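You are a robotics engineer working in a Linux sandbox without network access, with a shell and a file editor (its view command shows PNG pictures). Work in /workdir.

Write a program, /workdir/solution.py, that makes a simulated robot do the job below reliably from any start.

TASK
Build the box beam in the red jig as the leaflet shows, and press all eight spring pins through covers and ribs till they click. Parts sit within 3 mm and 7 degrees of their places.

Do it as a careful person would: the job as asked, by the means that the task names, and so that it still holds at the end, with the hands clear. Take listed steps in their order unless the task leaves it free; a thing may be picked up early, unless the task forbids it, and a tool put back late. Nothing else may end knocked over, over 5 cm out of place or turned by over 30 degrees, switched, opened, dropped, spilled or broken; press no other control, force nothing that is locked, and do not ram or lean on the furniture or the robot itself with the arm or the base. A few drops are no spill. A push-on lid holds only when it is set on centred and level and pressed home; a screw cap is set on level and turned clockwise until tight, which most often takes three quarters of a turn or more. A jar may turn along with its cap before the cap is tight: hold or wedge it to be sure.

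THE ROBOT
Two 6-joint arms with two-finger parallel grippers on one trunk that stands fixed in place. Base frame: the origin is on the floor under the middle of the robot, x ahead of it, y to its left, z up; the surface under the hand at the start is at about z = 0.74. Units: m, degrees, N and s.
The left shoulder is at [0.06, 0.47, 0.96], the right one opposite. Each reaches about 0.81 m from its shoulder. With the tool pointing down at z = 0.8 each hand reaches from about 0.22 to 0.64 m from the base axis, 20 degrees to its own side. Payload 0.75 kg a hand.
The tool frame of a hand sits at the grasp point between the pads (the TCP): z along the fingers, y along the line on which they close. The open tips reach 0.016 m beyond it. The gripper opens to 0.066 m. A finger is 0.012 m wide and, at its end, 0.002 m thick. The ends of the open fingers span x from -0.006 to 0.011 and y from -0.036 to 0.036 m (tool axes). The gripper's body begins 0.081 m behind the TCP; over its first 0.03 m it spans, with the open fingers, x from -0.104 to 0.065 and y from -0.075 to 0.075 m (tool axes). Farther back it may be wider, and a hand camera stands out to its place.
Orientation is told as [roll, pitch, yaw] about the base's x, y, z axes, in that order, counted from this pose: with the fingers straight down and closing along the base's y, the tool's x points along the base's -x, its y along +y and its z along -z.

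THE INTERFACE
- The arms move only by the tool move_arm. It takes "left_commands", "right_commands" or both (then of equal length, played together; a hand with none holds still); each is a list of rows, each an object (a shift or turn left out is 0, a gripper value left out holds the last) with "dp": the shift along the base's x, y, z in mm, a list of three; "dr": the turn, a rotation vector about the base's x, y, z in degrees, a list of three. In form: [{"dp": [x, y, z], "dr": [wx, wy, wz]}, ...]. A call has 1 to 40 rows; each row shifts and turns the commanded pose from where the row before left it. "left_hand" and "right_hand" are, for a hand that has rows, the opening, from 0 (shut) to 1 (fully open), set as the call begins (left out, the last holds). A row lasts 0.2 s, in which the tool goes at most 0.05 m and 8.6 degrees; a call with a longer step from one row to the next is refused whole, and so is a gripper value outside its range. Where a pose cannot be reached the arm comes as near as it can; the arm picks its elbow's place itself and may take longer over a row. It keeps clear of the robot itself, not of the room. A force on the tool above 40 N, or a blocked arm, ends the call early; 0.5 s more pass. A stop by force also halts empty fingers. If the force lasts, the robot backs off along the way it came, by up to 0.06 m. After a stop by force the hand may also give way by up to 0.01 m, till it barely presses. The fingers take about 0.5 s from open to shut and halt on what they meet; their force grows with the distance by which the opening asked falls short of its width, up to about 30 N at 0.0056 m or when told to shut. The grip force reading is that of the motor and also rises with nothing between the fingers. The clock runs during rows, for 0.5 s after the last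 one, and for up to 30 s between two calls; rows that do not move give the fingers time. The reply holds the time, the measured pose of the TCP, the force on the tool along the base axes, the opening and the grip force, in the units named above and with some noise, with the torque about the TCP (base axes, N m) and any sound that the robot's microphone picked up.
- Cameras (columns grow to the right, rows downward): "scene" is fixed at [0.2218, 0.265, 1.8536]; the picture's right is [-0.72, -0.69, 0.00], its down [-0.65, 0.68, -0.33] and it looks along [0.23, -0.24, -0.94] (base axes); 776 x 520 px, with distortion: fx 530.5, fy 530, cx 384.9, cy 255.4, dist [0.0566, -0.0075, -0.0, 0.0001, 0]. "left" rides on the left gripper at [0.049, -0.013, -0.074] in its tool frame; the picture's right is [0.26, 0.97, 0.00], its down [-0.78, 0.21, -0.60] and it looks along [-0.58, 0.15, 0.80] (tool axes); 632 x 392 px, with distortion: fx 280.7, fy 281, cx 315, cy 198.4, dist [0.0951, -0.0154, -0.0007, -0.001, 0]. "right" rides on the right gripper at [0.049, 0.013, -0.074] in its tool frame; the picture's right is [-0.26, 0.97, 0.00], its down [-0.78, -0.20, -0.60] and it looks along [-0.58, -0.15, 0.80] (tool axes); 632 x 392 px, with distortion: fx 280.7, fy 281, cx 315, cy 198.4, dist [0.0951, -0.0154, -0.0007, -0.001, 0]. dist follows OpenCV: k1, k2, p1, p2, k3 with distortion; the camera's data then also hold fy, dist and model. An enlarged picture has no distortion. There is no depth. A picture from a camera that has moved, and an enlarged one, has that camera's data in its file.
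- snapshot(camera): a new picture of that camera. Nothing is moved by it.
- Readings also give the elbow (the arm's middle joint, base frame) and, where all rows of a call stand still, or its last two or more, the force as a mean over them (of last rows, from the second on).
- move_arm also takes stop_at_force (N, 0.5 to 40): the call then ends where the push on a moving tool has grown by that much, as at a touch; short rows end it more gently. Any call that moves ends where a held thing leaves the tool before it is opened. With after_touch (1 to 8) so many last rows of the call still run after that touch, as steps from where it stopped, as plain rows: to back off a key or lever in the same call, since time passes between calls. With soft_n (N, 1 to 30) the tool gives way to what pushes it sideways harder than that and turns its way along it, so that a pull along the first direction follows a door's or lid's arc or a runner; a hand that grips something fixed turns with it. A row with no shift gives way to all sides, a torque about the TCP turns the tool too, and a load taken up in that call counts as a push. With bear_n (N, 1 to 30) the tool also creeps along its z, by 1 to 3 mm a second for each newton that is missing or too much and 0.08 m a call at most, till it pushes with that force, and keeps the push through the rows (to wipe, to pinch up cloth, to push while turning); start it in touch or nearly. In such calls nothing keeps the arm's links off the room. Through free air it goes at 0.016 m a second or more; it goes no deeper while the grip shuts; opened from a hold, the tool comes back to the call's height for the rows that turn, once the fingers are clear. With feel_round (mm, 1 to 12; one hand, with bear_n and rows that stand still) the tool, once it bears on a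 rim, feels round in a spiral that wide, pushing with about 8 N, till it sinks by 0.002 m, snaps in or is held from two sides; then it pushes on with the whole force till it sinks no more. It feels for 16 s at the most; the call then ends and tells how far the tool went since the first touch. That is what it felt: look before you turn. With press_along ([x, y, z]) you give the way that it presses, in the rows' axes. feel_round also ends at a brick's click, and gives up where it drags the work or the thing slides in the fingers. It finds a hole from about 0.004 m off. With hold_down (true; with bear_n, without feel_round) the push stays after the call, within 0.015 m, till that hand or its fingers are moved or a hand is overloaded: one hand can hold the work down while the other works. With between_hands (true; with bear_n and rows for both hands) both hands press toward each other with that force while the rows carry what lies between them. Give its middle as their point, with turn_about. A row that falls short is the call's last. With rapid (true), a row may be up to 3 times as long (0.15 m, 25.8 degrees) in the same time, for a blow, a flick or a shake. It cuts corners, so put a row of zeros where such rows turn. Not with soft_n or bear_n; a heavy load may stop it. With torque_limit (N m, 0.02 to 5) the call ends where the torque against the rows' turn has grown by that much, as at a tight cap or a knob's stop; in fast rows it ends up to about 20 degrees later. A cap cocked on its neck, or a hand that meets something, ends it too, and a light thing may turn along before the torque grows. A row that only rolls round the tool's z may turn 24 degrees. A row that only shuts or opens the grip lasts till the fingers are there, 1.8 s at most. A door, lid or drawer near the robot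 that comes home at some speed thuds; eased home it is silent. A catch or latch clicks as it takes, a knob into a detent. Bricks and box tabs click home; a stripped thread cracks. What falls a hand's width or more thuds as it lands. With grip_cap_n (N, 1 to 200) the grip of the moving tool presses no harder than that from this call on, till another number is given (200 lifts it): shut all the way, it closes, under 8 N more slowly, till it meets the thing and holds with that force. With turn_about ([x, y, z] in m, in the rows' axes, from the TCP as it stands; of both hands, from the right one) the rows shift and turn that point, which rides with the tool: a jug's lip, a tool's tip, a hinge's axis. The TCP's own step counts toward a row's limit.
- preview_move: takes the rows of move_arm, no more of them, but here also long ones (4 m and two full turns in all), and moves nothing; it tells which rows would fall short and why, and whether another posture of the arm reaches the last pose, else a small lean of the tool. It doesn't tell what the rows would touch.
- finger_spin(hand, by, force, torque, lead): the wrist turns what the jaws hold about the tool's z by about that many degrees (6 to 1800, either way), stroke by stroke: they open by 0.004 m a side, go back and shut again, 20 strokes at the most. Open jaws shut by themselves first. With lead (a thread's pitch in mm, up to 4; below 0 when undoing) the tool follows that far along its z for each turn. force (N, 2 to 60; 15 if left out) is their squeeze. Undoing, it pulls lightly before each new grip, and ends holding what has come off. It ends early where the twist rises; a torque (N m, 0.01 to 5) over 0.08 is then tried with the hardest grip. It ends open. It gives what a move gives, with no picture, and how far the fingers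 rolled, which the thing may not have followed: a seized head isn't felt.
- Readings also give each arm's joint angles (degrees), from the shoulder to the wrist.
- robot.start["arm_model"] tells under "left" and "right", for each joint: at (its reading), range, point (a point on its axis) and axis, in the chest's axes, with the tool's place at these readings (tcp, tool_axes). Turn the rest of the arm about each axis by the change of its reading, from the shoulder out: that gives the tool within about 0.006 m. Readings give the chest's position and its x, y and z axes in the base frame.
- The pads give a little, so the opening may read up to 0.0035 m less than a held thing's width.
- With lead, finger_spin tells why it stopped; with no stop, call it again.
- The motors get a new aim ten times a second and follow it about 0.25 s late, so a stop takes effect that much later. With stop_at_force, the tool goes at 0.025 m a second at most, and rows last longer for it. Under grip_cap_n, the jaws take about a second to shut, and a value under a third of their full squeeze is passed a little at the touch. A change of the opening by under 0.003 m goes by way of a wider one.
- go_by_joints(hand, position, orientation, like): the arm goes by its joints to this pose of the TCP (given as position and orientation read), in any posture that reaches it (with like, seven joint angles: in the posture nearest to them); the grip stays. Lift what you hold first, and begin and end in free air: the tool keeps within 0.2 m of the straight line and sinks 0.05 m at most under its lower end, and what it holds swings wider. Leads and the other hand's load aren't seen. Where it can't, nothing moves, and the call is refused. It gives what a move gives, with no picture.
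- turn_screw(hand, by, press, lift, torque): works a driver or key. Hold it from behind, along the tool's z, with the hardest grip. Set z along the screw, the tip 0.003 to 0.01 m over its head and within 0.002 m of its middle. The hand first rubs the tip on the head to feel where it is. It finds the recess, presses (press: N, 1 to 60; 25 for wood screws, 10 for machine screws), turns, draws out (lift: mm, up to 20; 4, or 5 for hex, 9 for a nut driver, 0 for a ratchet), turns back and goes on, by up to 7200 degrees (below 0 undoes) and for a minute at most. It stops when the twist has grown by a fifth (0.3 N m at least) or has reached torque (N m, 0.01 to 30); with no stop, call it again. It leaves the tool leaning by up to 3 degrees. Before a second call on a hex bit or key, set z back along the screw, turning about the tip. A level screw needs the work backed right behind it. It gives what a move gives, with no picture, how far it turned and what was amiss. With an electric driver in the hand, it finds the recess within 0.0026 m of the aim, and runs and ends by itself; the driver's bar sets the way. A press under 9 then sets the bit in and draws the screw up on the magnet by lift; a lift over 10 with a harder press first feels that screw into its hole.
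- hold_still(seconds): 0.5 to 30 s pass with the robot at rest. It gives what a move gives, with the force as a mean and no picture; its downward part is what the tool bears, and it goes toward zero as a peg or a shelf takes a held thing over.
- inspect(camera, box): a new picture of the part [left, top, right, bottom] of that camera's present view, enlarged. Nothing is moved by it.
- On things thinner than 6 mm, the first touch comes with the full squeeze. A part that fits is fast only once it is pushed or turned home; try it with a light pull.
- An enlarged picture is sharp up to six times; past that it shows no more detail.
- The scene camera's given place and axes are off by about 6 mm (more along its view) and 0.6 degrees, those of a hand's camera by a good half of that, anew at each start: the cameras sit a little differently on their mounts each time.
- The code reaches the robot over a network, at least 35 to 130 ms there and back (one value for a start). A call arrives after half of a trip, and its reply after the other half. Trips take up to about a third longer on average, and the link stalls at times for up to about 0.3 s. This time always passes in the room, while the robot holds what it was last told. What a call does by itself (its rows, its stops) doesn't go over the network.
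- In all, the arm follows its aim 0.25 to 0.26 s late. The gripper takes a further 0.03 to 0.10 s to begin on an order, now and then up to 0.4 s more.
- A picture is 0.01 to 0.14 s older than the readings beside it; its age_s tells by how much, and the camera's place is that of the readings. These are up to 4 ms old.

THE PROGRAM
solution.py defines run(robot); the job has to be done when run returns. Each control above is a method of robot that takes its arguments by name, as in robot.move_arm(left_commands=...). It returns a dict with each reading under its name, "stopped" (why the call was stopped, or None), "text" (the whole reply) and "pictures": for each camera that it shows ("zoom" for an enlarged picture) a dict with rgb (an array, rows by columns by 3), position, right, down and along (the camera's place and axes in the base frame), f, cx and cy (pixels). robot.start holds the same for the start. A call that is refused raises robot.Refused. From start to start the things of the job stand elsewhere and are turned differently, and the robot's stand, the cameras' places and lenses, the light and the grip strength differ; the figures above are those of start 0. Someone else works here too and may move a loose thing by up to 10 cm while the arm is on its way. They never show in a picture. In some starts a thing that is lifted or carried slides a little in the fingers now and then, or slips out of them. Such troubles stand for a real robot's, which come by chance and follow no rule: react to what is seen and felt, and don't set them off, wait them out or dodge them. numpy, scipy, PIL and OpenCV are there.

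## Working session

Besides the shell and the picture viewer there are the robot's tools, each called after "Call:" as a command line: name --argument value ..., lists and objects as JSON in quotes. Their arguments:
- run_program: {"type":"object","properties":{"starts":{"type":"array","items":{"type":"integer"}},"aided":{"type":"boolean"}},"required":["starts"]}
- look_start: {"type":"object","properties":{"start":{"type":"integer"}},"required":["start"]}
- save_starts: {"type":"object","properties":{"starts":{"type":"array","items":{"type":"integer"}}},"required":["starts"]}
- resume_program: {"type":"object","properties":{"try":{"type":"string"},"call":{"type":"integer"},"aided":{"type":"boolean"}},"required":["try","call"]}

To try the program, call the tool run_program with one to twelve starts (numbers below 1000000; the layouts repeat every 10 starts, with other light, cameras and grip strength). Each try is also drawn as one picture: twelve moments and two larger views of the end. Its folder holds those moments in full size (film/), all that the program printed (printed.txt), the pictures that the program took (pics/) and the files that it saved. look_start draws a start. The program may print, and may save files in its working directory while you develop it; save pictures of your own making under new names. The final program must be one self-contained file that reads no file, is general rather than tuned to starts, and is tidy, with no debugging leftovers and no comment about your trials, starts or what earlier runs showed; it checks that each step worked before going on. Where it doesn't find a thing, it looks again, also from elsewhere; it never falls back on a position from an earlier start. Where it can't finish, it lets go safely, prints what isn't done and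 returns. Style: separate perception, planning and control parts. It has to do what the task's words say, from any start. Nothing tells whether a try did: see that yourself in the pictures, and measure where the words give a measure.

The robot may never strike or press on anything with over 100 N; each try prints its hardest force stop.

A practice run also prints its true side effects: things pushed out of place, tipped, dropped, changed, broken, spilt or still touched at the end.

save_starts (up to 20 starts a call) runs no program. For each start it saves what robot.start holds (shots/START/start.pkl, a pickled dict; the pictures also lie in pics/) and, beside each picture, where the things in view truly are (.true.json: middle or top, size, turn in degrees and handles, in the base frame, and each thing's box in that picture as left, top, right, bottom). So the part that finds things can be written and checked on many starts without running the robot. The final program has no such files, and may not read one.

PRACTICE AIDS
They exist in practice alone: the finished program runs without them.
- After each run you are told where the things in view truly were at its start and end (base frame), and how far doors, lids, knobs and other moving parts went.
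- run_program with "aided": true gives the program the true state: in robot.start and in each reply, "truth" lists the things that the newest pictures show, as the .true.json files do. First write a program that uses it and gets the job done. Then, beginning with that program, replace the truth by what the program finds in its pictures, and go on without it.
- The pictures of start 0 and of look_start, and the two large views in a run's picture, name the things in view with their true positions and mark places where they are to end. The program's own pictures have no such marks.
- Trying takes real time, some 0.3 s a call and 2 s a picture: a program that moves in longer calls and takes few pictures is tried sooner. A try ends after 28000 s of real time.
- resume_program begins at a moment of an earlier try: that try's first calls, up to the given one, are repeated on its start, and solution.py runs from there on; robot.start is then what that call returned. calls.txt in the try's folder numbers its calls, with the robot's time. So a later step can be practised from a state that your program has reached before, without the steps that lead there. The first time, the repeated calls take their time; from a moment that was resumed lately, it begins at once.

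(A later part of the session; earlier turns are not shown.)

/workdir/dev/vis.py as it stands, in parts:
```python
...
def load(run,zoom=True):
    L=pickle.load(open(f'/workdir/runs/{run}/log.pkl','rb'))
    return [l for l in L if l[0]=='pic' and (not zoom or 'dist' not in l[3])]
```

```bash
cd /workdir; cat src/h_skills.py
```

```text
# ======================================================================================
# CONTROL: handling the parts
# ======================================================================================

FINGERTIPS = np.array([2.5, 0, 16])
CHANNEL_STAGES = (13, 4), (10, 4), (0, 11.5)  # heights to aim at on the way down, each with what it may be missed by
WEB_STAGES = (36, 3.5), (27, 4), (21, 4), (17, 4), (8, 3.5), (0, 10.5)
PIN_LEAD = 1.0  # a held pin looks this much farther from its hand's camera than it is
PIN_PROBES = [np.zeros(3)] + [radius * about_z(first + angle)[:, 0] for radius, first in ((2.2, 0), (3.8, 30))
                              for angle in (0, 180, 60, 240, 120, 300)]


class Hands:
    """Picks parts up, passes them on, sets them down and builds them in. A step that fails raises a Setback."""

    def __init__(self, bench):
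        self.bench = bench

    def visit(self, thing, side, approach, opening):
        """Brings a hand near a part that lies about, for a close look. Gives the arm and how far the part was off."""
        bench, arm, before = self.bench, self.bench.summon(side), thing.at
        lookout = stand_off(arm.model, shifted(thing.at @ approach, 10 * Z), arm.carried(opening), bench.room())
        arm.travel(lookout, bench.room(), opening)
        view = arm.look()
        for stand in bench.of(PIN_STAND):
            if Room([(stand.kind.shape, stand.at)]).clearance(thing.kind.shape, thing.at, 25) < 25:
                bench.recognise(view, stand)
        if not bench.recognise(view, thing):
            bench.refute(thing)
            raise Setback(f"the {thing.kind.name} is not where it was")
        thing.sighted = True
        return arm, gap(before, thing.at)

    def reach_down(self, arm, tool, opening, thing, width=0):
        """Lowers the fingers beside a part of some width. If the table would stop one, they close in on the way."""
        landing = (hand_on_table(opening, arm.side, tool)[1] - tool)[2, 3]
        complaint = f"the fingers don't get down beside the {thing.kind.name}"
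        arm.glide(shifted(tool, HOVER * Z), shifted(tool, (landing + 11) * Z), opening=opening)
        arm.lower(tool, FINGERTIPS, (landing + 4, landing * (landing > 3)), 3 + landing * (landing <= 3), complaint)
        if landing > 3:
            arm.grip(min(width + 7, opening))
            arm.lower(tool, FINGERTIPS, (1,), landing + 3, complaint)

    def pick_up(self, thing, move):
        """Takes a part. Leaves it if a close look shows that the planned grasp won't do."""
        arm, surprise = self.visit(thing, move.side, move.approach, move.opening)
        room = self.bench.room(thing)
        if np.linalg.norm(surprise[3:]) > 30 or not move.still_fits(arm.model, thing.kind, thing.at, room):
            return
        tool, thing.haunts = thing.at @ move.approach, [thing.at]
        self.reach_down(arm, tool, move.opening, thing, move.grasp.width)
        self.close_on(arm, thing, move.grasp, move.twist)
        arm.glide(shifted(arm.tool, HOVER * Z))
        self.check_hold(arm, arm.look())

    def push(self, thing, push):
        """Slides a part over the table with the shut fingers."""
        known, (arm, surprise) = thing.sighted, self.visit(thing, push.side, push.approach, 40)
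        if np.linalg.norm(surprise) > (6 if known else 1):
            return
        tool, thing.pushes = thing.at @ push.approach, thing.pushes + 1
        self.reach_down(arm, tool, 0, thing)
        for share in np.linspace(0, 1, int(np.linalg.norm(push.way) / 15) + 2)[1:]:
            arm.glide(shifted(tool, share * push.way), free=False)
            if np.linalg.norm(arm.miss(shifted(tool, share * push.way), FINGERTIPS)) > 7:
                raise Setback(f"the fingers stall as they push the {thing.kind.name}")
        arm.step_to(shifted(tool, push.way), FINGERTIPS, 0, free=False)
        arm.glide(shifted(arm.tool, HOVER * Z - 4 * unit(push.way)), free=False)
        before, thing.at, thing.state, thing.sighted = thing.at, push.outcome, "loose", False
        self.bench.survey()
        thing.failures = thing.failures + 1 if thing.kind.resemble(before, thing.at) else 0

    def close_gently(self, arm, width, skew):
        """Shuts the fingers on a pin, which a hard pinch in the wrong place would shoot away; tells if they sit well.

        Fingers that stall when they come square are dragging on the table, and are raised a little.
        Those that come well askew may wedge the pin lengthwise, so they only just touch it.
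        """
        for force in (2.5, 2.5) if abs(skew) > 30 else (5, 8) if skew else (5, 8, 10, 12):
            if arm.width > width + 3:
                if force > 8:
                    arm.nudge(0.7 * Z, free=False)
                arm.grip(0, force)
        return width - 1.7 < arm.width < width + 3

    def close_on(self, arm, thing, grasp, twist=(0, 0)):
        """Shuts the fingers on a part, which turns and shifts it to lie square between them.

        Any hold may be kept on a part that is hard to get at: it serves to bring the part to a better place.
        A pin that is taken askew may sit on the fingers' very ends, so it is held lightly.
        """
        opening = arm.opening
        sound = thing.kind is not PIN or self.close_gently(arm, grasp.width, twist[0])
        in_hand = inverse(arm.tool) @ thing.at
        if sound:
            arm.grip(0, 8 if thing.kind is PIN and any(twist) else FULL_SQUEEZE)
        width = arm.width
        if not (sound and grasp.matches(width)):
            wedged = thing.kind is PIN and width > grasp.width + 3
            if (any(twist) or not grasp.fine) and arm.holds_something() and not wedged:
                arm.hold(thing, in_hand, Grasp(grasp.tool, grasp.point, width, fine=False))
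            else:
                arm.grip(opening)
            raise Setback(f"the fingers shut to {width:.0f} mm on the {thing.kind.name}")
        closing, pinched = in_hand[:3, :3] @ grasp.tool[:3, 1], carry(in_hand, grasp.point)
        square = turn(unit(np.cross(closing, Y)) * angle_between(closing, Y))
        arm.hold(thing, pose(pinched * [1, 0, 1], square) @ shifted(in_hand, -pinched), grasp)

    def check_hold(self, arm, view):
        """Sees how the part sits in the fingers now; tells how far it has slid or swung."""
        thing = arm.load
        spreads = [thing.slip_doubt(arm.tool, *slip) for slip in ((0.6, 0.8, 0.6), (3, 6, 2), (8, 25, 4))]
        screens = [(other.kind.shape, other.at) for other in self.bench.of(None, "set")]
        expected = arm.tool @ thing.in_hand
        fit = likeliest_fit([view], thing.kind, expected, spreads, screens)
        if not (fit.shows(thing.kind, expected) and arm.holds_something()):
            raise Setback(f"the {thing.kind.name} is not seen in the fingers")
        slide = gap(expected, fit.at)
        thing.at, thing.in_hand = fit.at, inverse(arm.tool) @ fit.at
        return max(np.linalg.norm(slide[:3]), np.linalg.norm(slide[3:]))

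    def let_go(self, arm, state):
        """Opens the fingers as far as there is room, and lifts the hand off the part."""
        thing, room = arm.load, self.bench.room()
        thing.at, thing.state, arm.load = arm.tool @ thing.in_hand, state, None
        openings = [min(thing.grasp.width + spare, FULL_OPENING) for spare in SPARES + (4,)]
        tools = [shifted(arm.tool, rise * Z) for rise in (0, 10, 24)]
        roomy = [opening for opening in openings
                 if all(room.clearance(hand_shape(opening, arm.side), tool, 2) > 1.5 for tool in tools)]
        arm.grip((roomy + openings[-1:])[0])
        self.withdraw(arm)

    def withdraw(self, arm):
        above = raised(arm.model, shifted(arm.tool, HOVER * Z), np.zeros((1, 3)), 0)
        arm.glide(above, stand_off(arm.model, above, arm.carried(), self.bench.room(), 25))

    def set_down(self, arm, destination):
        """Puts the held part on the table. Keeps it if it turns out to have slipped far."""
        thing = arm.load
        arm.travel(shifted(destination @ inverse(thing.in_hand), HOVER * Z), self.bench.room())
        if self.check_hold(arm, arm.look()) > 5:
            return
        tool, point = destination @ inverse(thing.in_hand), thing.kind.middle(thing.in_hand)
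        arm.glide(shifted(tool, 22 * Z), shifted(tool, 9 * Z))
        arm.step_to(tool, point, 3)
        arm.step_to(tool, point, -1, free=False)
        self.let_go(arm, "loose")
        thing.at = shifted(destination, (thing.kind.middle(thing.at) - thing.kind.middle(destination)) * [1, 1, 0])
        thing.failures = 0

    def discard(self, arm):
        """Lowers a part onto free table, however it sits in the fingers, and lets it go."""
        tool = dropping_tool(arm.model, self.bench.room(), self.bench.table_edge)
        arm.travel(shifted(tool, 75 * Z), self.bench.room())
        for height in range(66, 0, -7):
            arm.step_to(tool, FINGERTIPS, height, free=False)
            if arm.height(tool, FINGERTIPS) > height + 3.5:
                break
        self.let_go(arm, "lost")

    def back_off(self, arm):
        """After a setback: lifts the hand clear, and sees whether it still holds its part. A stuck part is let go."""
        if arm.load and not arm.holds_something():
            thing, arm.load = arm.load, None
            thing.at, thing.state = arm.tool @ thing.in_hand, "lost"
            thing.haunts.append(thing.at)
        try:
            arm.glide(raised(arm.model, arm.tool, np.zeros((1, 3)), arm.tool[2, 3] + 45), free=False)
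        except Setback:
            if not (arm.load and "force" in str(arm.reply["stopped"])):
                raise
            self.let_go(arm, "lost")
        if arm.load:
            try:
                self.check_hold(arm, arm.look())
            except Setback:
                self.discard(arm)

    def hand_over(self, giver, move):
        """Holds the part out; the other hand looks at it, comes along its fingers and takes it."""
        bench, thing, taker = self.bench, giver.load, self.bench.other(giver)
        giver.travel(move.destination @ inverse(thing.in_hand), bench.room())
        self.check_hold(giver, giver.look())
        tool, opening = thing.at @ move.taker.approach, min(thing.grasp.width + 16, FULL_OPENING)
        taker.travel(shifted(tool, -90 * tool[:3, 2]), bench.room_for(taker), move.taker.opening)
        try:
            taker.glide(shifted(tool, -45 * tool[:3, 2]))
            screens = [(fingers_shape(giver.width), giver.tool)]
            fit = fit_shape([taker.look()], thing.kind.shape, thing.at, doubt(3, 1), screens)
            if fit.support < 0.35:
                raise Setback(f"the {taker.side} hand doesn't see the {thing.kind.name} that is held out")
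            thing.at, tool = fit.at, fit.at @ move.taker.approach
            taker.glide(shifted(tool, -25 * tool[:3, 2]), tool)
            taker.nudge(taker.miss(tool, 16 * Z))
            self.close_on(taker, thing, move.taker.grasp)
            giver.load = None
            giver.grip(opening)
        finally:
            idle = taker if giver.load else giver
            idle.glide(shifted(idle.tool, -90 * idle.tool[:3, 2]))
            bench.park(idle)
        self.check_hold(taker, taker.look())

    def look_across(self, holder, destination):
        """The other hand looks at a part that is held over its place, from a side that the holder's camera lacks.

        Gives the pose to aim at, which makes up for what the holder's camera has got wrong.
        """
        bench, thing, other = self.bench, holder.load, self.bench.other(holder)
        tool = best_view(other.model, thing.kind.middle(thing.at), (240, 300, 380), bench.room_for(other),
                         lambda sight: 5 * (1 - abs(sight @ holder.tool[:3, 1])))
        if tool is None:
            return destination
        other.travel(tool, bench.room_for(other), FULL_OPENING)
        holder.take(other.reply)
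        thing.at = holder.tool @ thing.in_hand
        view = bench.true_up(other.look(), destination)
        close = other.look(view.box_round(thing.kind.shape, thing.at, 3))
        close.camera = view.camera
        bench.park(other)
        slip = thing.slip_doubt(holder.tool, 4, 8, 1.0)
        spread = slip + doubt(0.6, 0.3) + doubt_along(thing.at[:3, 3] - close.camera[:3, 3], 3)
        fit = fit_shape([close], thing.kind.shape, thing.at, spread, [(fingers_shape(holder.width), holder.tool)])
        if not fit.shows(thing.kind):
            return destination
        return destination @ inverse(nudged(thing.at, slip @ np.linalg.solve(spread, gap(thing.at, fit.at)))) @ thing.at

    def aim_at(self, arm, aim, leeway=4.0):
        """Looks at the held part and at the beam; gives a pose in the beam as this arm has to aim at it."""
        view = arm.look()
        if self.check_hold(arm, view) > leeway:
            raise Setback(f"the {arm.load.kind.name} has slid in the fingers")
        return self.bench.seen_place(view, aim)

    def build_in(self, arm, goal, destination):
        """Puts the held part in its place. Keeps it if it turns out to have slipped far."""
        bench, thing = self.bench, arm.load
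        above, thing.haunts[1:] = shifted(destination @ inverse(thing.in_hand), (goal.rise + 10) * Z), [destination]
        arm.travel(stand_off(arm.model, above, arm.carried(), bench.room(), 25), bench.room())
        view = arm.look()
        if self.check_hold(arm, view) > 5:
            return
        place, aim, arm.sounds = bench.seen_place(view, destination), destination, []
        if thing.kind is BAFFLE or thing.kind is not CHANNEL and thing.failures % 2:
            aim = self.look_across(arm, destination)
        elif thing.kind is PIN:
            aim = shifted(destination, PIN_LEAD * unit((destination - view.camera)[:3, 3] * [1, 1, 0]))
        insert = {COVER: self.slip_in, PIN: self.plug_in}.get(thing.kind, self.lower_in)
        insert(arm, goal, place @ inverse(destination) @ aim, aim)
        self.let_go(arm, "perched")
        self.check_set(arm, thing, destination, by_sight=thing.kind is not PIN)

    def lower_in(self, arm, goal, place, aim):
        """Lowers a channel, rib or baffle between its guides, which take it the last bit of the way.

        Ears are kept to the near side of their notches, since an arm that bears on something slides outward.
        """
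        thing = arm.load
        near = -1.8 * aim[:3, 0] * (aim[:3, 0] @ arm.model.outward(arm.tool))
        within, stages = (3.0, CHANNEL_STAGES) if thing.kind is CHANNEL else (1.0, WEB_STAGES)
        arm.line_up(place @ inverse(thing.in_hand), thing.in_hand[:3, 3], goal.rise + 3, within)
        tool, foot = self.aim_at(arm, aim) @ inverse(thing.in_hand), thing.in_hand[:3, 3]
        for height, leeway in stages:
            if arm.height(tool, foot) > height + 1:
                arm.step_to(shifted(tool, near * (height > 15)), foot, height, free=False)
            for force in (5, 8, 11):
                if arm.height(tool, foot) > height + leeway:
                    arm.press(force)
                    self.aim_at(arm, aim)
                    tool = shifted(tool, -arm.miss(tool, foot) * [1, 1, 0])
            if arm.height(tool, foot) > height + leeway:
                raise Setback(f"the {thing.kind.name} is held up, {arm.height(tool, foot):.0f} mm short")

    def slip_in(self, arm, goal, place, aim):
        """A cover has no lead-in. It goes in askew and leans on the farther baffle, then on the far wall.

        That way the shoulder keeps turning one way, and the sagging arm is pushed into the corner, not out of it.
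        """
        thing, away = arm.load, aim[:3, 3] - arm.linkage.shoulder
        far_end, far_side = (unit(axis * [1, 1, 0]) * np.sign(axis @ away) for axis in aim[:3, :2].T)

        def askew(along, across, pitch, roll):
            step = np.r_[along * far_end + across * far_side, np.cross(Z, pitch * far_end + roll * far_side)]
            return nudged(place, step) @ inverse(thing.in_hand)

        arm.line_up(askew(-3, -3, 5, 0), thing.in_hand[:3, 3], goal.rise + 12, 1.5)
        place, foot = self.aim_at(arm, aim), thing.in_hand[:3, 3]
        arm.lower(askew(-3, -3, 5, 0), foot, (34, 29), 2.5, "the cover doesn't get past the first baffle")
        arm.lower(askew(0.8, -3, 5, 0), foot, (25, 19), 2.5, "the cover doesn't get past the second baffle")
        arm.glide(shifted(askew(0, -3, 0, 6), 13 * Z), free=False)
        place, foot = self.aim_at(arm, aim), thing.in_hand[:3, 3]
        arm.lower(askew(0, -3, 0, 6), foot, (9.5, 6), 1.8, "the cover doesn't get past the far wall")
        arm.lower(askew(0, 3.5, 0, 6), foot, (4.5, 2.5), 3.5, "the cover doesn't get down on the ribs")

    def plug_in(self, arm, goal, place, aim):
        """Probes for the hole with the pin's tip, then presses the pin in. A pin that stays out isn't let go."""
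        thing = arm.load
        for offset in PIN_PROBES[:7 + 6 * (thing.failures > 1)]:
            arm.line_up(shifted(place, offset) @ inverse(thing.in_hand), thing.in_hand[:3, 3], goal.rise + 4, 0.8)
            place = self.aim_at(arm, aim)
            probe, tip = shifted(place, offset) @ inverse(thing.in_hand), thing.in_hand[:3, 3]
            arm.step_to(probe, tip, goal.rise + 1)
            arm.step_to(probe, tip, goal.rise - 3, free=False)
            if self.gives_way(arm, probe, tip, goal.rise - 3):
                break
        else:
            raise Setback("the pin doesn't find its hole")
        with contextlib.suppress(Setback):
            self.press_in(arm, probe, tip, (11, 14, 17))
        if not ("snap" in arm.sounds or self.may_have_locked(arm, place)):
            raise Setback("the pin doesn't go in")

    def gives_way(self, arm, home, tip, below):
        """Whether the held pin sinks below a height under a light push, as it does in its hole and not on the cover.

        One that is low but stays put gets a firmer push: if it were wedged in the hole, it would lift the cover.
        """
        arm.press(4)
        yielded = arm.height(home, tip) - 0.8
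        arm.press(8)
        if yielded <= arm.height(home, tip) < below:
            arm.press(11)
            yielded -= 0.8
        return "snap" in arm.sounds or arm.height(home, tip) < min(yielded, below)

    def may_have_locked(self, arm, place):
        """Whether the held pin may be so deep in its hole that lifting it would pull the beam apart."""
        try:
            self.check_hold(arm, arm.look())
        except Setback:
            return True
        return sunk(arm.load.at, place)

    def press_in(self, arm, home, point, forces):
        """Bears down on a pin ever harder, till it snaps or a point of the tool has passed its home place.

        A pin snaps a little before it is right down, so one that may have stopped there gets one more press.
        """
        begin = arm.miss(home, point)
        try:
            for force in forces:
                if "snap" in arm.sounds:
                    if arm.height(home, point) > -0.5:
                        arm.press(force)
                    break
                if arm.height(home, point) < -2:
                    break
                if np.linalg.norm((arm.miss(home, point) - begin)[:2]) > 2 + force / 5:
                    raise Setback("the pin slides aside")
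                arm.press(force)
        finally:
            arm.press(0)

    def press_home(self, thing, destination):
        """Pinches the plunger of a pin that stands in its hole, draws it upright, and bears down on its collar."""
        bench = self.bench
        move = pressing_move([arm.model for arm in bench.arms], destination, bench.room(thing))
        if move is None:
            raise Setback("no hand gets at the standing pin")
        arm, standing = bench.summon(move.side), thing.at[2, 3] - destination[2, 3]
        above = shifted(destination @ move.approach, (standing + 10) * Z)
        arm.travel(stand_off(arm.model, above, arm.carried(move.opening), bench.room(), 25), bench.room(), move.opening)
        home = bench.seen_place(arm.look(), destination) @ move.approach
        point = carry(inverse(move.approach), move.grasp.point)
        lean = (carry(thing.at, PIN_COLLAR * Z) - carry(destination, PIN_COLLAR * Z)) * [1, 1, 0]
        over, arm.sounds = shifted(home, lean), []
        arm.line_up(over, point, standing + 10, 1.2)
        arm.lower(over, point, (standing + 5, standing + 1.5), 3, "the fingers don't get down beside the plunger")
        arm.grip(0)
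        try:
            if not arm.holds_something():
                thing.state = "lost"
                raise Setback("the fingers miss the plunger")
            if np.linalg.norm(lean) > 2:
                arm.step_to(home, point, standing + 1, free=False)
            self.press_in(arm, home, point, (8, 11, 14, 17, 20, 24))
        finally:
            arm.grip(move.opening)
        self.withdraw(arm)
        self.check_set(arm, thing, destination)

    def check_set(self, arm, thing, destination, by_sight=True):
        """Looks from two sides, or three if in doubt, whether a part that was let go sits in its place.

        A pin that has snapped is home. A silent one that only looks home is pressed once more before it counts.
        """
        bench, kind = self.bench, thing.kind
        if kind is PIN and "snap" in arm.sounds:
            thing.at, thing.state = destination, "set"
            return
        views, spreads = [bench.true_up(arm.look(), destination)], [doubt(0.6, 0.8), doubt(3, 5), doubt(8, 15)]
        for _ in range(2):
            view = bench.look_at(kind.middle(destination), 45, views)
            views += [bench.true_up(view, destination)] if view else []
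            fit = likeliest_fit(views, kind, destination, spreads, bench.shapes(thing))
            if fit.shows(kind) and kind.agree(fit.at, destination):
                break
        if not fit.shows(kind) or bench.occupied(thing, fit.at):
            thing.state = "lost"
            raise Setback(f"the {kind.name} is not seen in its place")
        if not (by_sight and kind.agree(fit.at, destination)):
            thing.at = fit.at
            raise Setback(f"the {kind.name} isn't home")
        thing.at, thing.state = fit.at if kind is CHANNEL else destination, "set"
```

```bash
cd /workdir; cat src/i_job.py; diff /tmp/src_058/h_skills.py src/h_skills.py
```

```text
# ======================================================================================
# THE JOB
# ======================================================================================

GOALS = ([Goal(CHANNEL, np.eye(4), 13)]
         + [Goal(RIB, level_pose((x, 0, 2), yaw), 44) for x, yaw in ((33, 0), (95, 180), (-33, 180), (-95, 0))]
         + [Goal(BAFFLE, pose((x, 0, 2)), 44) for x in (128, 0, -128)]
         + [Goal(COVER, pose((x, 0, 40)), 28) for x in (64, -64)]
         + [Goal(PIN, pose((half * x, y, 30.3)), 11.7) for half in (1, -1) for y in (-16.5, 16.5) for x in (94, 34)])
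STEPS_PER_GOAL, SETBACKS_PER_GOAL = 70, 14


class Job:
    """Fills the goals in the leaflet's order. Each step is chosen afresh from what is known of the bench."""

    def __init__(self, robot):
        self.bench = Bench(robot)
        self.hands, self.models = Hands(self.bench), [arm.model for arm in self.bench.arms]
        self.at_hand = None

    def open_goals(self):
        return GOALS[len(self.bench.of(None, "set")):]

    def channel(self):
        """The channel's pose in the jig, which leaves it a little play."""
        seat = shifted(self.bench.of(JIG)[0].at, 10 * Z)
        for placed in self.bench.of(CHANNEL, "set"):
            at = max((placed.at @ twin for twin in CHANNEL.twins), key=lambda at: at[:3, 0] @ seat[:3, 0])
            return nudged(seat, np.clip(gap(seat, at), -CHANNEL_PLAY, CHANNEL_PLAY))
        return seat

    def goals_before(self, thing):
        return list(itertools.takewhile(lambda goal: goal.kind is not thing.kind, self.open_goals()))

    def planner(self, thing):
        earlier = self.goals_before(thing)
        return Planner(self.models, self.open_goals()[len(earlier)], earlier, self.channel(),
                       self.bench.obstacles(thing), self.bench.table_edge)

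    def must_move(self, thing):
        """Whether a part whose turn hasn't come is in the way, or would be hard to get at once the beam has grown."""
        bench, channel = self.bench, self.channel()
        shape, at = self.open_goals()[0].filled(channel)
        if thing.state == "perched" or Room([(thing.kind.shape, thing.at)]).clearance(shape, at, 2) < 2:
            return True
        built = [(other.kind.shape, other.at) for other in bench.of(None, "fixed", "set")]
        later = Room(built + [goal.filled(channel) for goal in self.goals_before(thing)])
        if thing.kind is BAFFLE or thing.failures + thing.pushes > 9:
            return False
        if thing.kind is PIN and walled_off(thing.at, channel):
            return True
        cost = taking_cost(self.models, thing.kind, thing.at, later, HARD_TAKING)
        if EASY_TAKING < cost <= HARD_TAKING:
            return taking_cost(self.models, thing.kind, thing.at, bench.room(thing), cost) < cost - 2
        return cost > HARD_TAKING

    def take(self, things):
        """Picks up the easiest of these parts, or pushes it free if that is hard or has failed. Else gives False."""
        moves = [(self.planner(thing).from_table(thing.at, thing.failures), thing) for thing in things]
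        moves.sort(key=lambda pair: pair[0].rank() + 2 * pair[1].failures if pair[0] else 99 + pair[1].failures)
        for move, thing in moves:
            self.at_hand = thing
            cost = move.taking_cost if move and thing.failures % 4 < 3 else np.inf
            hard = cost > EASY_TAKING if thing.state == "loose" and thing.pushes < 3 else np.isinf(cost)
            push = hard and freeing_push(self.models, thing.kind, thing.at, self.bench.room(thing),
                                         self.bench.table_edge, thing.failures % 3 + max(thing.pushes - 3, 0))
            if push and push.cost() + 2 < cost:
                self.hands.push(thing, push)
            elif move:
                self.hands.pick_up(thing, move)
            if push or move:
                return True
        return False

    def deliver(self, arm):
        """Takes a held part to its goal, to the other hand, or to a better place on the table."""
        thing = self.at_hand = arm.load
        planner = self.planner(thing)
        move = planner.from_hand(arm.model, thing.held_grasp())
        if move is None:
            self.hands.discard(arm)
            self.bench.survey()
        elif move.final:
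            self.hands.build_in(arm, planner.goal, move.destination)
        elif move.taker:
            self.hands.hand_over(arm, move)
        else:
            self.hands.set_down(arm, move.destination)

    def advance(self):
        """Takes the next step toward the first open goal."""
        bench, goal = self.bench, self.open_goals()[0]
        home = goal.poses(self.channel())[0]
        for arm in bench.arms:
            if arm.load:
                return self.deliver(arm)
        for thing in bench.of(PIN, "perched"):
            if goal.kind is PIN and (sunk(thing.at, home) or stands_in_hole(thing.at, home) and thing.failures % 4 < 3):
                self.at_hand = thing
                return self.hands.press_home(thing, home)
        for thing in bench.of(None, "perched", "loose"):
            if thing.kind is not goal.kind and self.must_move(thing) and self.take([thing]):
                return
        things = bench.of(goal.kind, "perched") or bench.of(goal.kind, "loose")
        if not things:
            raise Impasse(f"no {goal.kind.name} is to be seen")
        if not self.take(things):
            for thing in things:
                bench.refute(thing)
            raise Impasse(f"no hand gets at the {goal.kind.name}")

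    def recover(self):
        """After a setback: gets the hands clear, and looks over the table again unless a part is still held.

        A part that keeps failing to go in is put aside if another is missing, which may lie in its way.
        """
        if self.at_hand:
            self.at_hand.failures += 1
        for arm in self.bench.arms:
            if not arm.parked:
                self.hands.back_off(arm)
            if arm.load and arm.load.failures % 3 == 2 and self.bench.of(None, "lost"):
                self.hands.discard(arm)
        if not self.bench.of(None, "held"):
            self.bench.survey()

    def fill(self, goal):
        """Works at a goal; tells whether it got filled."""
        step, setbacks = self.advance, 0
        for _ in range(STEPS_PER_GOAL):
            try:
                step()
                step = self.advance
            except (Setback, ValueError, cv2.error) as setback:
                print(setback)
                step, setbacks = self.recover, setbacks + (3 if isinstance(setback, Impasse) else 1)
            if goal not in self.open_goals() or setbacks > SETBACKS_PER_GOAL:
                break
        return goal not in self.open_goals()

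    def leave(self):
        """Lays down whatever is held, and takes the hands away."""
        for _ in range(3):
            try:
                for arm in self.bench.arms:
                    if arm.load:
                        self.hands.back_off(arm)
                    if arm.load:
                        self.hands.discard(arm)
                return self.bench.park(*self.bench.arms)
            except Setback as setback:
                print(setback)


def run(robot):
    job = Job(robot)
    try:
        job.bench.take_stock()
        for goal in GOALS:
            if not job.fill(goal):
                break
    except Setback as setback:
        print(setback)
    job.leave()
    missing = [goal.kind.name for goal in job.open_goals()]
    print("Not done: " + ", ".join(missing) if missing else "The beam is built and all eight pins are home.")
91a92
>         A pin that is taken askew may sit on the fingers' very ends, so it is held lightly.
97c98
<             arm.grip(0)
---
>             arm.grip(0, 8 if thing.kind is PIN and any(twist) else FULL_SQUEEZE)
297,300c298
<         """Probes for the hole with the pin's tip, then presses the pin in. A pin that stays out isn't let go.
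< 
<         In its hole a pin gives way to a light push; on the cover it doesn't, and a hard one would topple it.
<         """
---
>         """Probes for the hole with the pin's tip, then presses the pin in. A pin that stays out isn't let go."""
308,311c306
<             arm.press(4)
<             touching = arm.height(probe, tip)
<             arm.press(8)
<             if arm.height(probe, tip) < min(touching - 0.8, goal.rise - 3):
---
>             if self.gives_way(arm, probe, tip, goal.rise - 3):
318a314,326
> 
>     def gives_way(self, arm, home, tip, below):
>         """Whether the held pin sinks below a height under a light push, as it does in its hole and not on the cover.
> 
>         One that is low but stays put gets a firmer push: if it were wedged in the hole, it would lift the cover.
>         """
>         arm.press(4)
>         yielded = arm.height(home, tip) - 0.8
>         arm.press(8)
>         if yielded <= arm.height(home, tip) < below:
>             arm.press(11)
>             yielded -= 0.8
>         return "snap" in arm.sounds or arm.height(home, tip) < min(yielded, below)
```

```bash
cd /workdir; for k in 180 183 187; do echo "== $k"; wc -l runs/061_start$k/calls.txt; ls runs/061_start$k | head -20; ls runs/061_start$k/pics | wc -l; done; head -20 runs/061_start180/calls.txt; cat dev/sheet.py
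```

```text
== 180
880 runs/061_start180/calls.txt
calls.txt
film
film.png
pics
printed.txt
solution.py
478
== 183
1041 runs/061_start183/calls.txt
calls.txt
film
film.png
pics
printed.txt
solution.py
560
== 187
868 runs/061_start187/calls.txt
calls.txt
film
film.png
pics
printed.txt
solution.py
480
1 0.8 s go_by_joints
2 9.4 s move_arm
3 10.3 s move_arm
4 11.1 s go_by_joints
5 19.5 s move_arm
6 19.6 s inspect
7 19.7 s inspect
8 19.9 s inspect
9 20.0 s inspect
10 20.1 s inspect
11 20.2 s inspect
12 20.4 s inspect
13 20.5 s inspect
14 20.6 s inspect
15 20.7 s inspect
16 20.8 s inspect
17 30.2 s move_arm
18 30.3 s snapshot
19 34.5 s move_arm
20 34.6 s snapshot
import sys,glob
from PIL import Image,ImageDraw
run=sys.argv[1]; names=sys.argv[3:]; cols=int(sys.argv[2])
ims=[]
for n in names:
    f=glob.glob(f'runs/{run}/pics/{n}_*.png')[0]; im=Image.open(f).convert('RGB').resize((632,392)); ImageDraw.Draw(im).text((4,4),f.split('/')[-1],fill=(255,255,0)); ims.append(im)
o=Image.new('RGB',(632*cols,392*((len(ims)+cols-1)//cols)))
for i,im in enumerate(ims): o.paste(im,(632*(i%cols),392*(i//cols)))
o.save('/tmp/sheet_%s.png'%run[-3:])
```

```bash
cd /workdir; ls runs/061_start180/pics | tail -5; cat runs/061_start180/pics/$(ls runs/061_start180/pics | grep json | tail -1); cat > dev/lp.py <<'E'
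import sys,glob,json,os
run=sys.argv[1]; a=int(sys.argv[2]); b=int(sys.argv[3])
fs=sorted(glob.glob(f'runs/{run}/pics/*.json'),key=lambda f:(int(os.path.basename(f).split('_')[0]),f))
import numpy as np
for f in fs:
    n=int(os.path.basename(f).split('_')[0])
    if a<=n<=b:
        d=json.load(open(f))
        p=np.array(d.get('position',[0,0,0]))*1000; al=np.array(d.get('along',[0,0,0]))
        hit=p+al*((750-p[2])/al[2]) if abs(al[2])>1e-3 else p
        print(os.path.basename(f),p.round().astype(int),al.round(2),hit.round().astype(int)[:2])
E
python3 dev/lp.py 061_start180 0 9999 | tail -70
```

```text
931_zoom.png
932_zoom.json
932_zoom.png
935_left.json
935_left.png
{"position": [0.6093, 0.1118, 0.9727], "right": [-0.8796, -0.4601, -0.1206], "down": [-0.4473, 0.8865, -0.1187], "along": [0.1615, -0.0504, -0.9856], "f": 280.7, "cx": 315.0, "cy": 198.4, "fy": 281.0, "dist": [0.0951, -0.0154, -0.0007, -0.001, 0], "model": "radial", "age_s": 0.028}704_left.json [367 -62 875] [ 0.02 -0.21 -0.98] [370 -88]
707_left.json [438  95 884] [ 0.85  0.5  -0.14] [1227  557]
714_left.json [456 100 856] [ 0.86  0.49 -0.14] [1093  462]
729_right.json [ 531 -335  872] [ 0.76  0.26 -0.59] [ 688 -281]
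736_right.json [ 545 -334  853] [ 0.74  0.27 -0.61] [ 671 -287]
738_right.json [305 -42 858] [ 0.55  0.52 -0.65] [397  45]
748_left.json [391  37 885] [-0.22  0.08 -0.97] [360  49]
755_left.json [376  14 874] [-0.21  0.07 -0.97] [349  23]
757_left.json [460  12 881] [ 0.99  0.12 -0.12] [1540  145]
764_left.json [477   8 855] [ 0.99  0.12 -0.13] [1290  104]
778_right.json [ 555 -171  825] [ 0.59 -0.77 -0.25] [ 735 -405]
785_right.json [ 576 -188  816] [ 0.62 -0.75 -0.24] [ 744 -392]
787_right.json [268  34 820] [ 0.85 -0.46 -0.27] [489 -86]
797_left.json [376  47 886] [-0.23  0.   -0.97] [345  48]
805_left.json [369  22 875] [-0.23 -0.01 -0.97] [340  21]
807_left.json [464  48 881] [ 0.94  0.32 -0.11] [1592  435]
811_left.json [482  48 854] [ 0.94  0.32 -0.13] [1257  316]
820_left.json [483  50 857] [ 0.94  0.3  -0.13] [1258  298]
834_right.json [484  -5 906] [-0.18  0.02 -0.98] [455  -2]
841_right.json [484  16 880] [-0.17  0.02 -0.98] [462  20]
844_right.json [430 -13 876] [ 0.99  0.13 -0.1 ] [1631  151]
858_right.json [450  -8 851] [ 0.98  0.14 -0.1 ] [1410  126]
870_zoom.json [ 297  456 1818] [ 0.12 -0.35 -0.93] [435  50]
871_zoom.json [ 297  456 1818] [ 0.12 -0.35 -0.93] [435  50]
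872_zoom.json [ 297  456 1818] [ 0.12 -0.35 -0.93] [435  50]
873_zoom.json [ 297  456 1818] [ 0.12 -0.35 -0.93] [435  50]
874_zoom.json [ 297  456 1818] [ 0.12 -0.35 -0.93] [435  50]
875_zoom.json [ 297  456 1818] [ 0.12 -0.35 -0.93] [435  50]
876_zoom.json [ 297  456 1818] [ 0.12 -0.35 -0.93] [435  50]
877_zoom.json [ 297  456 1818] [ 0.12 -0.35 -0.93] [435  50]
878_zoom.json [ 297  456 1818] [ 0.12 -0.35 -0.93] [435  50]
879_zoom.json [ 297  456 1818] [ 0.12 -0.35 -0.93] [435  50]
880_zoom.json [ 297  456 1818] [ 0.12 -0.35 -0.93] [435  50]
883_left.json [610 113 973] [ 0.16 -0.05 -0.99] [645 103]
887_zoom.json [ 297  456 1818] [ 0.12 -0.35 -0.93] [435  50]
888_zoom.json [ 297  456 1818] [ 0.12 -0.35 -0.93] [435  50]
889_zoom.json [ 297  456 1818] [ 0.12 -0.35 -0.93] [435  50]
890_zoom.json [ 297  456 1818] [ 0.12 -0.35 -0.93] [435  50]
891_zoom.json [ 297  456 1818] [ 0.12 -0.35 -0.93] [435  50]
892_zoom.json [ 297  456 1818] [ 0.12 -0.35 -0.93] [435  50]
893_zoom.json [ 297  456 1818] [ 0.12 -0.35 -0.93] [435  50]
894_zoom.json [ 297  456 1818] [ 0.12 -0.35 -0.93] [435  50]
895_zoom.json [ 297  456 1818] [ 0.12 -0.35 -0.93] [435  50]
896_zoom.json [ 297  456 1818] [ 0.12 -0.35 -0.93] [435  50]
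897_zoom.json [ 297  456 1818] [ 0.12 -0.35 -0.93] [435  50]
900_left.json [609 111 974] [ 0.16 -0.05 -0.99] [645 101]
904_zoom.json [ 297  456 1818] [ 0.12 -0.35 -0.93] [435  50]
905_zoom.json [ 297  456 1818] [ 0.12 -0.35 -0.93] [435  50]
906_zoom.json [ 297  456 1818] [ 0.12 -0.35 -0.93] [435  50]
907_zoom.json [ 297  456 1818] [ 0.12 -0.35 -0.93] [435  50]
908_zoom.json [ 297  456 1818] [ 0.12 -0.35 -0.93] [435  50]
909_zoom.json [ 297  456 1818] [ 0.12 -0.35 -0.93] [435  50]
910_zoom.json [ 297  456 1818] [ 0.12 -0.35 -0.93] [435  50]
911_zoom.json [ 297  456 1818] [ 0.12 -0.35 -0.93] [435  50]
912_zoom.json [ 297  456 1818] [ 0.12 -0.35 -0.93] [435  50]
913_zoom.json [ 297  456 1818] [ 0.12 -0.35 -0.93] [435  50]
914_zoom.json [ 297  456 1818] [ 0.12 -0.35 -0.93] [435  50]
918_left.json [610 114 973] [ 0.16 -0.05 -0.99] [646 104]
922_zoom.json [ 297  456 1818] [ 0.12 -0.35 -0.93] [435  50]
923_zoom.json [ 297  456 1818] [ 0.12 -0.35 -0.93] [435  50]
924_zoom.json [ 297  456 1818] [ 0.12 -0.35 -0.93] [435  50]
925_zoom.json [ 297  456 1818] [ 0.12 -0.35 -0.93] [435  50]
926_zoom.json [ 297  456 1818] [ 0.12 -0.35 -0.93] [435  50]
927_zoom.json [ 297  456 1818] [ 0.12 -0.35 -0.93] [435  50]
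928_zoom.json [ 297  456 1818] [ 0.12 -0.35 -0.93] [435  50]
929_zoom.json [ 297  456 1818] [ 0.12 -0.35 -0.93] [435  50]
930_zoom.json [ 297  456 1818] [ 0.12 -0.35 -0.93] [435  50]
931_zoom.json [ 297  456 1818] [ 0.12 -0.35 -0.93] [435  50]
932_zoom.json [ 297  456 1818] [ 0.12 -0.35 -0.93] [435  50]
935_left.json [609 112 973] [ 0.16 -0.05 -0.99] [646 100]
```

```bash
cd /workdir; python3 dev/lp.py 061_start180 0 9999 | grep -v zoom | awk '{print}' | grep -nE "\[ ?(6[0-9][0-9]|7[0-9][0-9]) +-?[0-9]+\]$" | head -40; echo; python3 dev/lp.py 061_start187 0 9999 | grep -v zoom | grep -E "\[ ?(7[0-9][0-9]|8[0-9][0-9]) +-[345][0-9][0-9]\]$" | head -40
```

```text
16:065_right.json [ 612 -172  893] [ 0.18 -0.36 -0.92] [ 639 -229]
17:068_right.json [ 566 -220  870] [ 0.79  0.12 -0.6 ] [ 722 -196]
18:095_left.json [547  53 882] [ 0.42  0.07 -0.9 ] [608  63]
19:097_left.json [551  52 882] [ 0.43  0.07 -0.9 ] [614  63]
26:177_left.json [538 208 870] [ 0.18 -0.93 -0.33] [ 605 -129]
28:188_left.json [538 205 886] [ 0.18 -0.93 -0.33] [ 612 -178]
29:190_left.json [382  75 923] [ 0.87  0.27 -0.41] [755 191]
32:202_left.json [469 125 921] [ 0.85  0.21 -0.48] [773 202]
33:210_left.json [480 126 887] [ 0.85  0.21 -0.49] [716 185]
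34:219_left.json [471 126 900] [ 0.85  0.21 -0.49] [734 193]
35:221_left.json [501 261 898] [ 0.42 -0.8  -0.43] [645 -10]
41:249_left.json [434 161 900] [ 0.83  0.39 -0.41] [739 306]
44:260_left.json [470  59 920] [ 0.85  0.23 -0.48] [773 141]
45:267_left.json [481  56 888] [ 0.84  0.24 -0.48] [723 125]
46:277_left.json [470  58 897] [ 0.85  0.23 -0.48] [728 128]
47:279_left.json [511 199 897] [ 0.35 -0.83 -0.44] [628 -76]
51:300_left.json [247 -16 851] [ 0.96  0.21 -0.2 ] [719  86]
52:306_left.json [274 -17 840] [ 0.96  0.21 -0.2 ] [709  79]
56:324_left.json [479 121 897] [ 0.58 -0.69 -0.44] [ 672 -111]
57:326_left.json [520 332 926] [ 0.74  0.22 -0.64] [725 392]
58:332_left.json [531 329 906] [ 0.74  0.22 -0.64] [714 382]
59:334_left.json [483 220 958] [ 0.75  0.21 -0.63] [732 290]
61:345_left.json [489 221 921] [ 0.75  0.21 -0.63] [692 277]
62:354_left.json [483 220 941] [ 0.75  0.21 -0.63] [710 284]
63:356_left.json [462 386 935] [ 0.54 -0.73 -0.43] [695  72]
64:359_left.json [502 371 910] [ 0.84  0.21 -0.5 ] [770 438]
65:365_left.json [521 372 893] [ 0.84  0.21 -0.51] [758 431]
68:382_left.json [480  92 911] [ 0.84  0.21 -0.5 ] [752 161]
69:391_left.json [471  93 926] [ 0.84  0.22 -0.49] [774 174]
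70:393_left.json [490 273 935] [ 0.4  -0.81 -0.43] [660 -74]
71:395_left.json [482 410 910] [ 0.84  0.21 -0.5 ] [754 478]
72:402_left.json [501 411 893] [ 0.83  0.21 -0.51] [736 470]
80:440_right.json [ 521 -192  943] [ 0.27  0.88 -0.38] [656 257]
86:471_left.json [538 275 907] [ 0.18 -0.93 -0.32] [ 627 -174]
89:489_left.json [548 277 906] [ 0.16 -0.93 -0.34] [ 623 -154]
90:491_left.json [465 208 939] [ 0.74 -0.2  -0.65] [681 149]
96:525_left.json [537 166 894] [ 0.18 -0.95 -0.24] [ 646 -404]
97:532_left.json [532 149 881] [ 0.19 -0.93 -0.32] [ 610 -227]
98:538_left.json [538 150 850] [ 0.16 -0.95 -0.26] [ 601 -217]
99:545_left.json [547 169 895] [ 0.16 -0.95 -0.26] [ 638 -369]

065_right.json [ 684 -374  818] [ 0.7  -0.67 -0.25] [ 873 -554]
091_right.json [ 718 -382  874] [ 0.3  -0.34 -0.89] [ 760 -430]
735_right.json [ 609 -309  845] [ 0.91 -0.06 -0.41] [ 821 -324]
742_right.json [ 626 -309  831] [ 0.92 -0.06 -0.4 ] [ 813 -320]
847_right.json [ 718 -385  972] [ 0.09 -0.13 -0.99] [ 739 -415]
851_right.json [ 718 -383  875] [ 0.3  -0.34 -0.89] [ 760 -431]
853_right.json [ 716 -382  870] [ 0.31 -0.34 -0.89] [ 758 -428]
875_right.json [ 714 -399  970] [ 0.08 -0.13 -0.99] [ 732 -428]
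892_right.json [ 714 -390  971] [ 0.08 -0.13 -0.99] [ 732 -418]
908_right.json [ 714 -389  970] [ 0.08 -0.13 -0.99] [ 733 -417]
924_right.json [ 713 -390  971] [ 0.08 -0.13 -0.99] [ 732 -419]
```

```bash
cd /workdir; python3 dev/lp.py 061_start180 60 130 | grep -v zoom; python3 dev/lp.py 061_start187 60 130 | grep -v zoom; python3 dev/lp.py 061_start187 835 880 | grep -v zoom; sed -n 75,110p runs/061_start180/calls.txt | tr '\n' ';'; echo; sed -n 780,815p runs/061_start187/calls.txt | tr '\n' ';'
```

```text
065_right.json [ 612 -172  893] [ 0.18 -0.36 -0.92] [ 639 -229]
068_right.json [ 566 -220  870] [ 0.79  0.12 -0.6 ] [ 722 -196]
095_left.json [547  53 882] [ 0.42  0.07 -0.9 ] [608  63]
097_left.json [551  52 882] [ 0.43  0.07 -0.9 ] [614  63]
125_left.json [519  56 825] [ 0.97  0.12 -0.23] [836  97]
065_right.json [ 684 -374  818] [ 0.7  -0.67 -0.25] [ 873 -554]
091_right.json [ 718 -382  874] [ 0.3  -0.34 -0.89] [ 760 -430]
094_right.json [ 674 -352  817] [ 0.77 -0.62 -0.16] [ 992 -610]
119_right.json [393 -49 914] [-0.25 -0.13 -0.96] [350 -71]
125_right.json [401 -31 894] [-0.27 -0.15 -0.95] [360 -53]
128_right.json [579 -99 928] [-0.24 -0.16 -0.96] [ 535 -128]
847_right.json [ 718 -385  972] [ 0.09 -0.13 -0.99] [ 739 -415]
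851_right.json [ 718 -383  875] [ 0.3  -0.34 -0.89] [ 760 -431]
853_right.json [ 716 -382  870] [ 0.31 -0.34 -0.89] [ 758 -428]
875_right.json [ 714 -399  970] [ 0.08 -0.13 -0.99] [ 732 -428]
75 213.8 s move_arm;76 213.9 s snapshot;77 217.3 s move_arm;78 217.4 s snapshot;79 220.7 s move_arm;80 221.7 s move_arm;81 222.5 s move_arm;82 224.5 s move_arm;83 226.4 s move_arm;84 228.2 s move_arm;85 229.8 s move_arm;86 230.7 s move_arm;87 232.7 s move_arm;88 241.6 s move_arm;89 244.8 s move_arm;90 244.9 s inspect;91 245.0 s inspect;92 245.2 s inspect;93 245.3 s inspect;94 245.4 s inspect;95 245.5 s inspect;96 245.6 s inspect;97 245.8 s inspect;98 245.9 s inspect;99 246.0 s inspect;100 246.1 s inspect;101 264.9 s move_arm;102 268.3 s move_arm;103 268.5 s snapshot;104 272.0 s move_arm;105 273.0 s move_arm;106 274.0 s move_arm;107 276.4 s move_arm;108 278.6 s move_arm;109 278.8 s snapshot;110 287.6 s move_arm;
780 1767.4 s inspect;781 1767.5 s inspect;782 1767.7 s inspect;783 1767.8 s inspect;784 1768.0 s inspect;785 1768.1 s inspect;786 1768.2 s inspect;787 1768.4 s inspect;788 1777.8 s move_arm;789 1779.4 s move_arm;790 1779.6 s snapshot;791 1790.4 s move_arm;792 1799.1 s move_arm;793 1800.7 s move_arm;794 1800.9 s snapshot;795 1804.4 s move_arm;796 1804.6 s snapshot;797 1808.1 s move_arm;798 1809.3 s move_arm;799 1810.2 s move_arm;800 1811.8 s move_arm;801 1813.7 s move_arm;802 1814.6 s move_arm;803 1816.6 s move_arm;804 1825.5 s move_arm;805 1828.5 s move_arm;806 1828.7 s inspect;807 1828.8 s inspect;808 1829.0 s inspect;809 1829.1 s inspect;810 1829.3 s inspect;811 1829.4 s inspect;812 1829.6 s inspect;813 1829.7 s inspect;814 1829.8 s inspect;815 1830.0 s inspect;
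```

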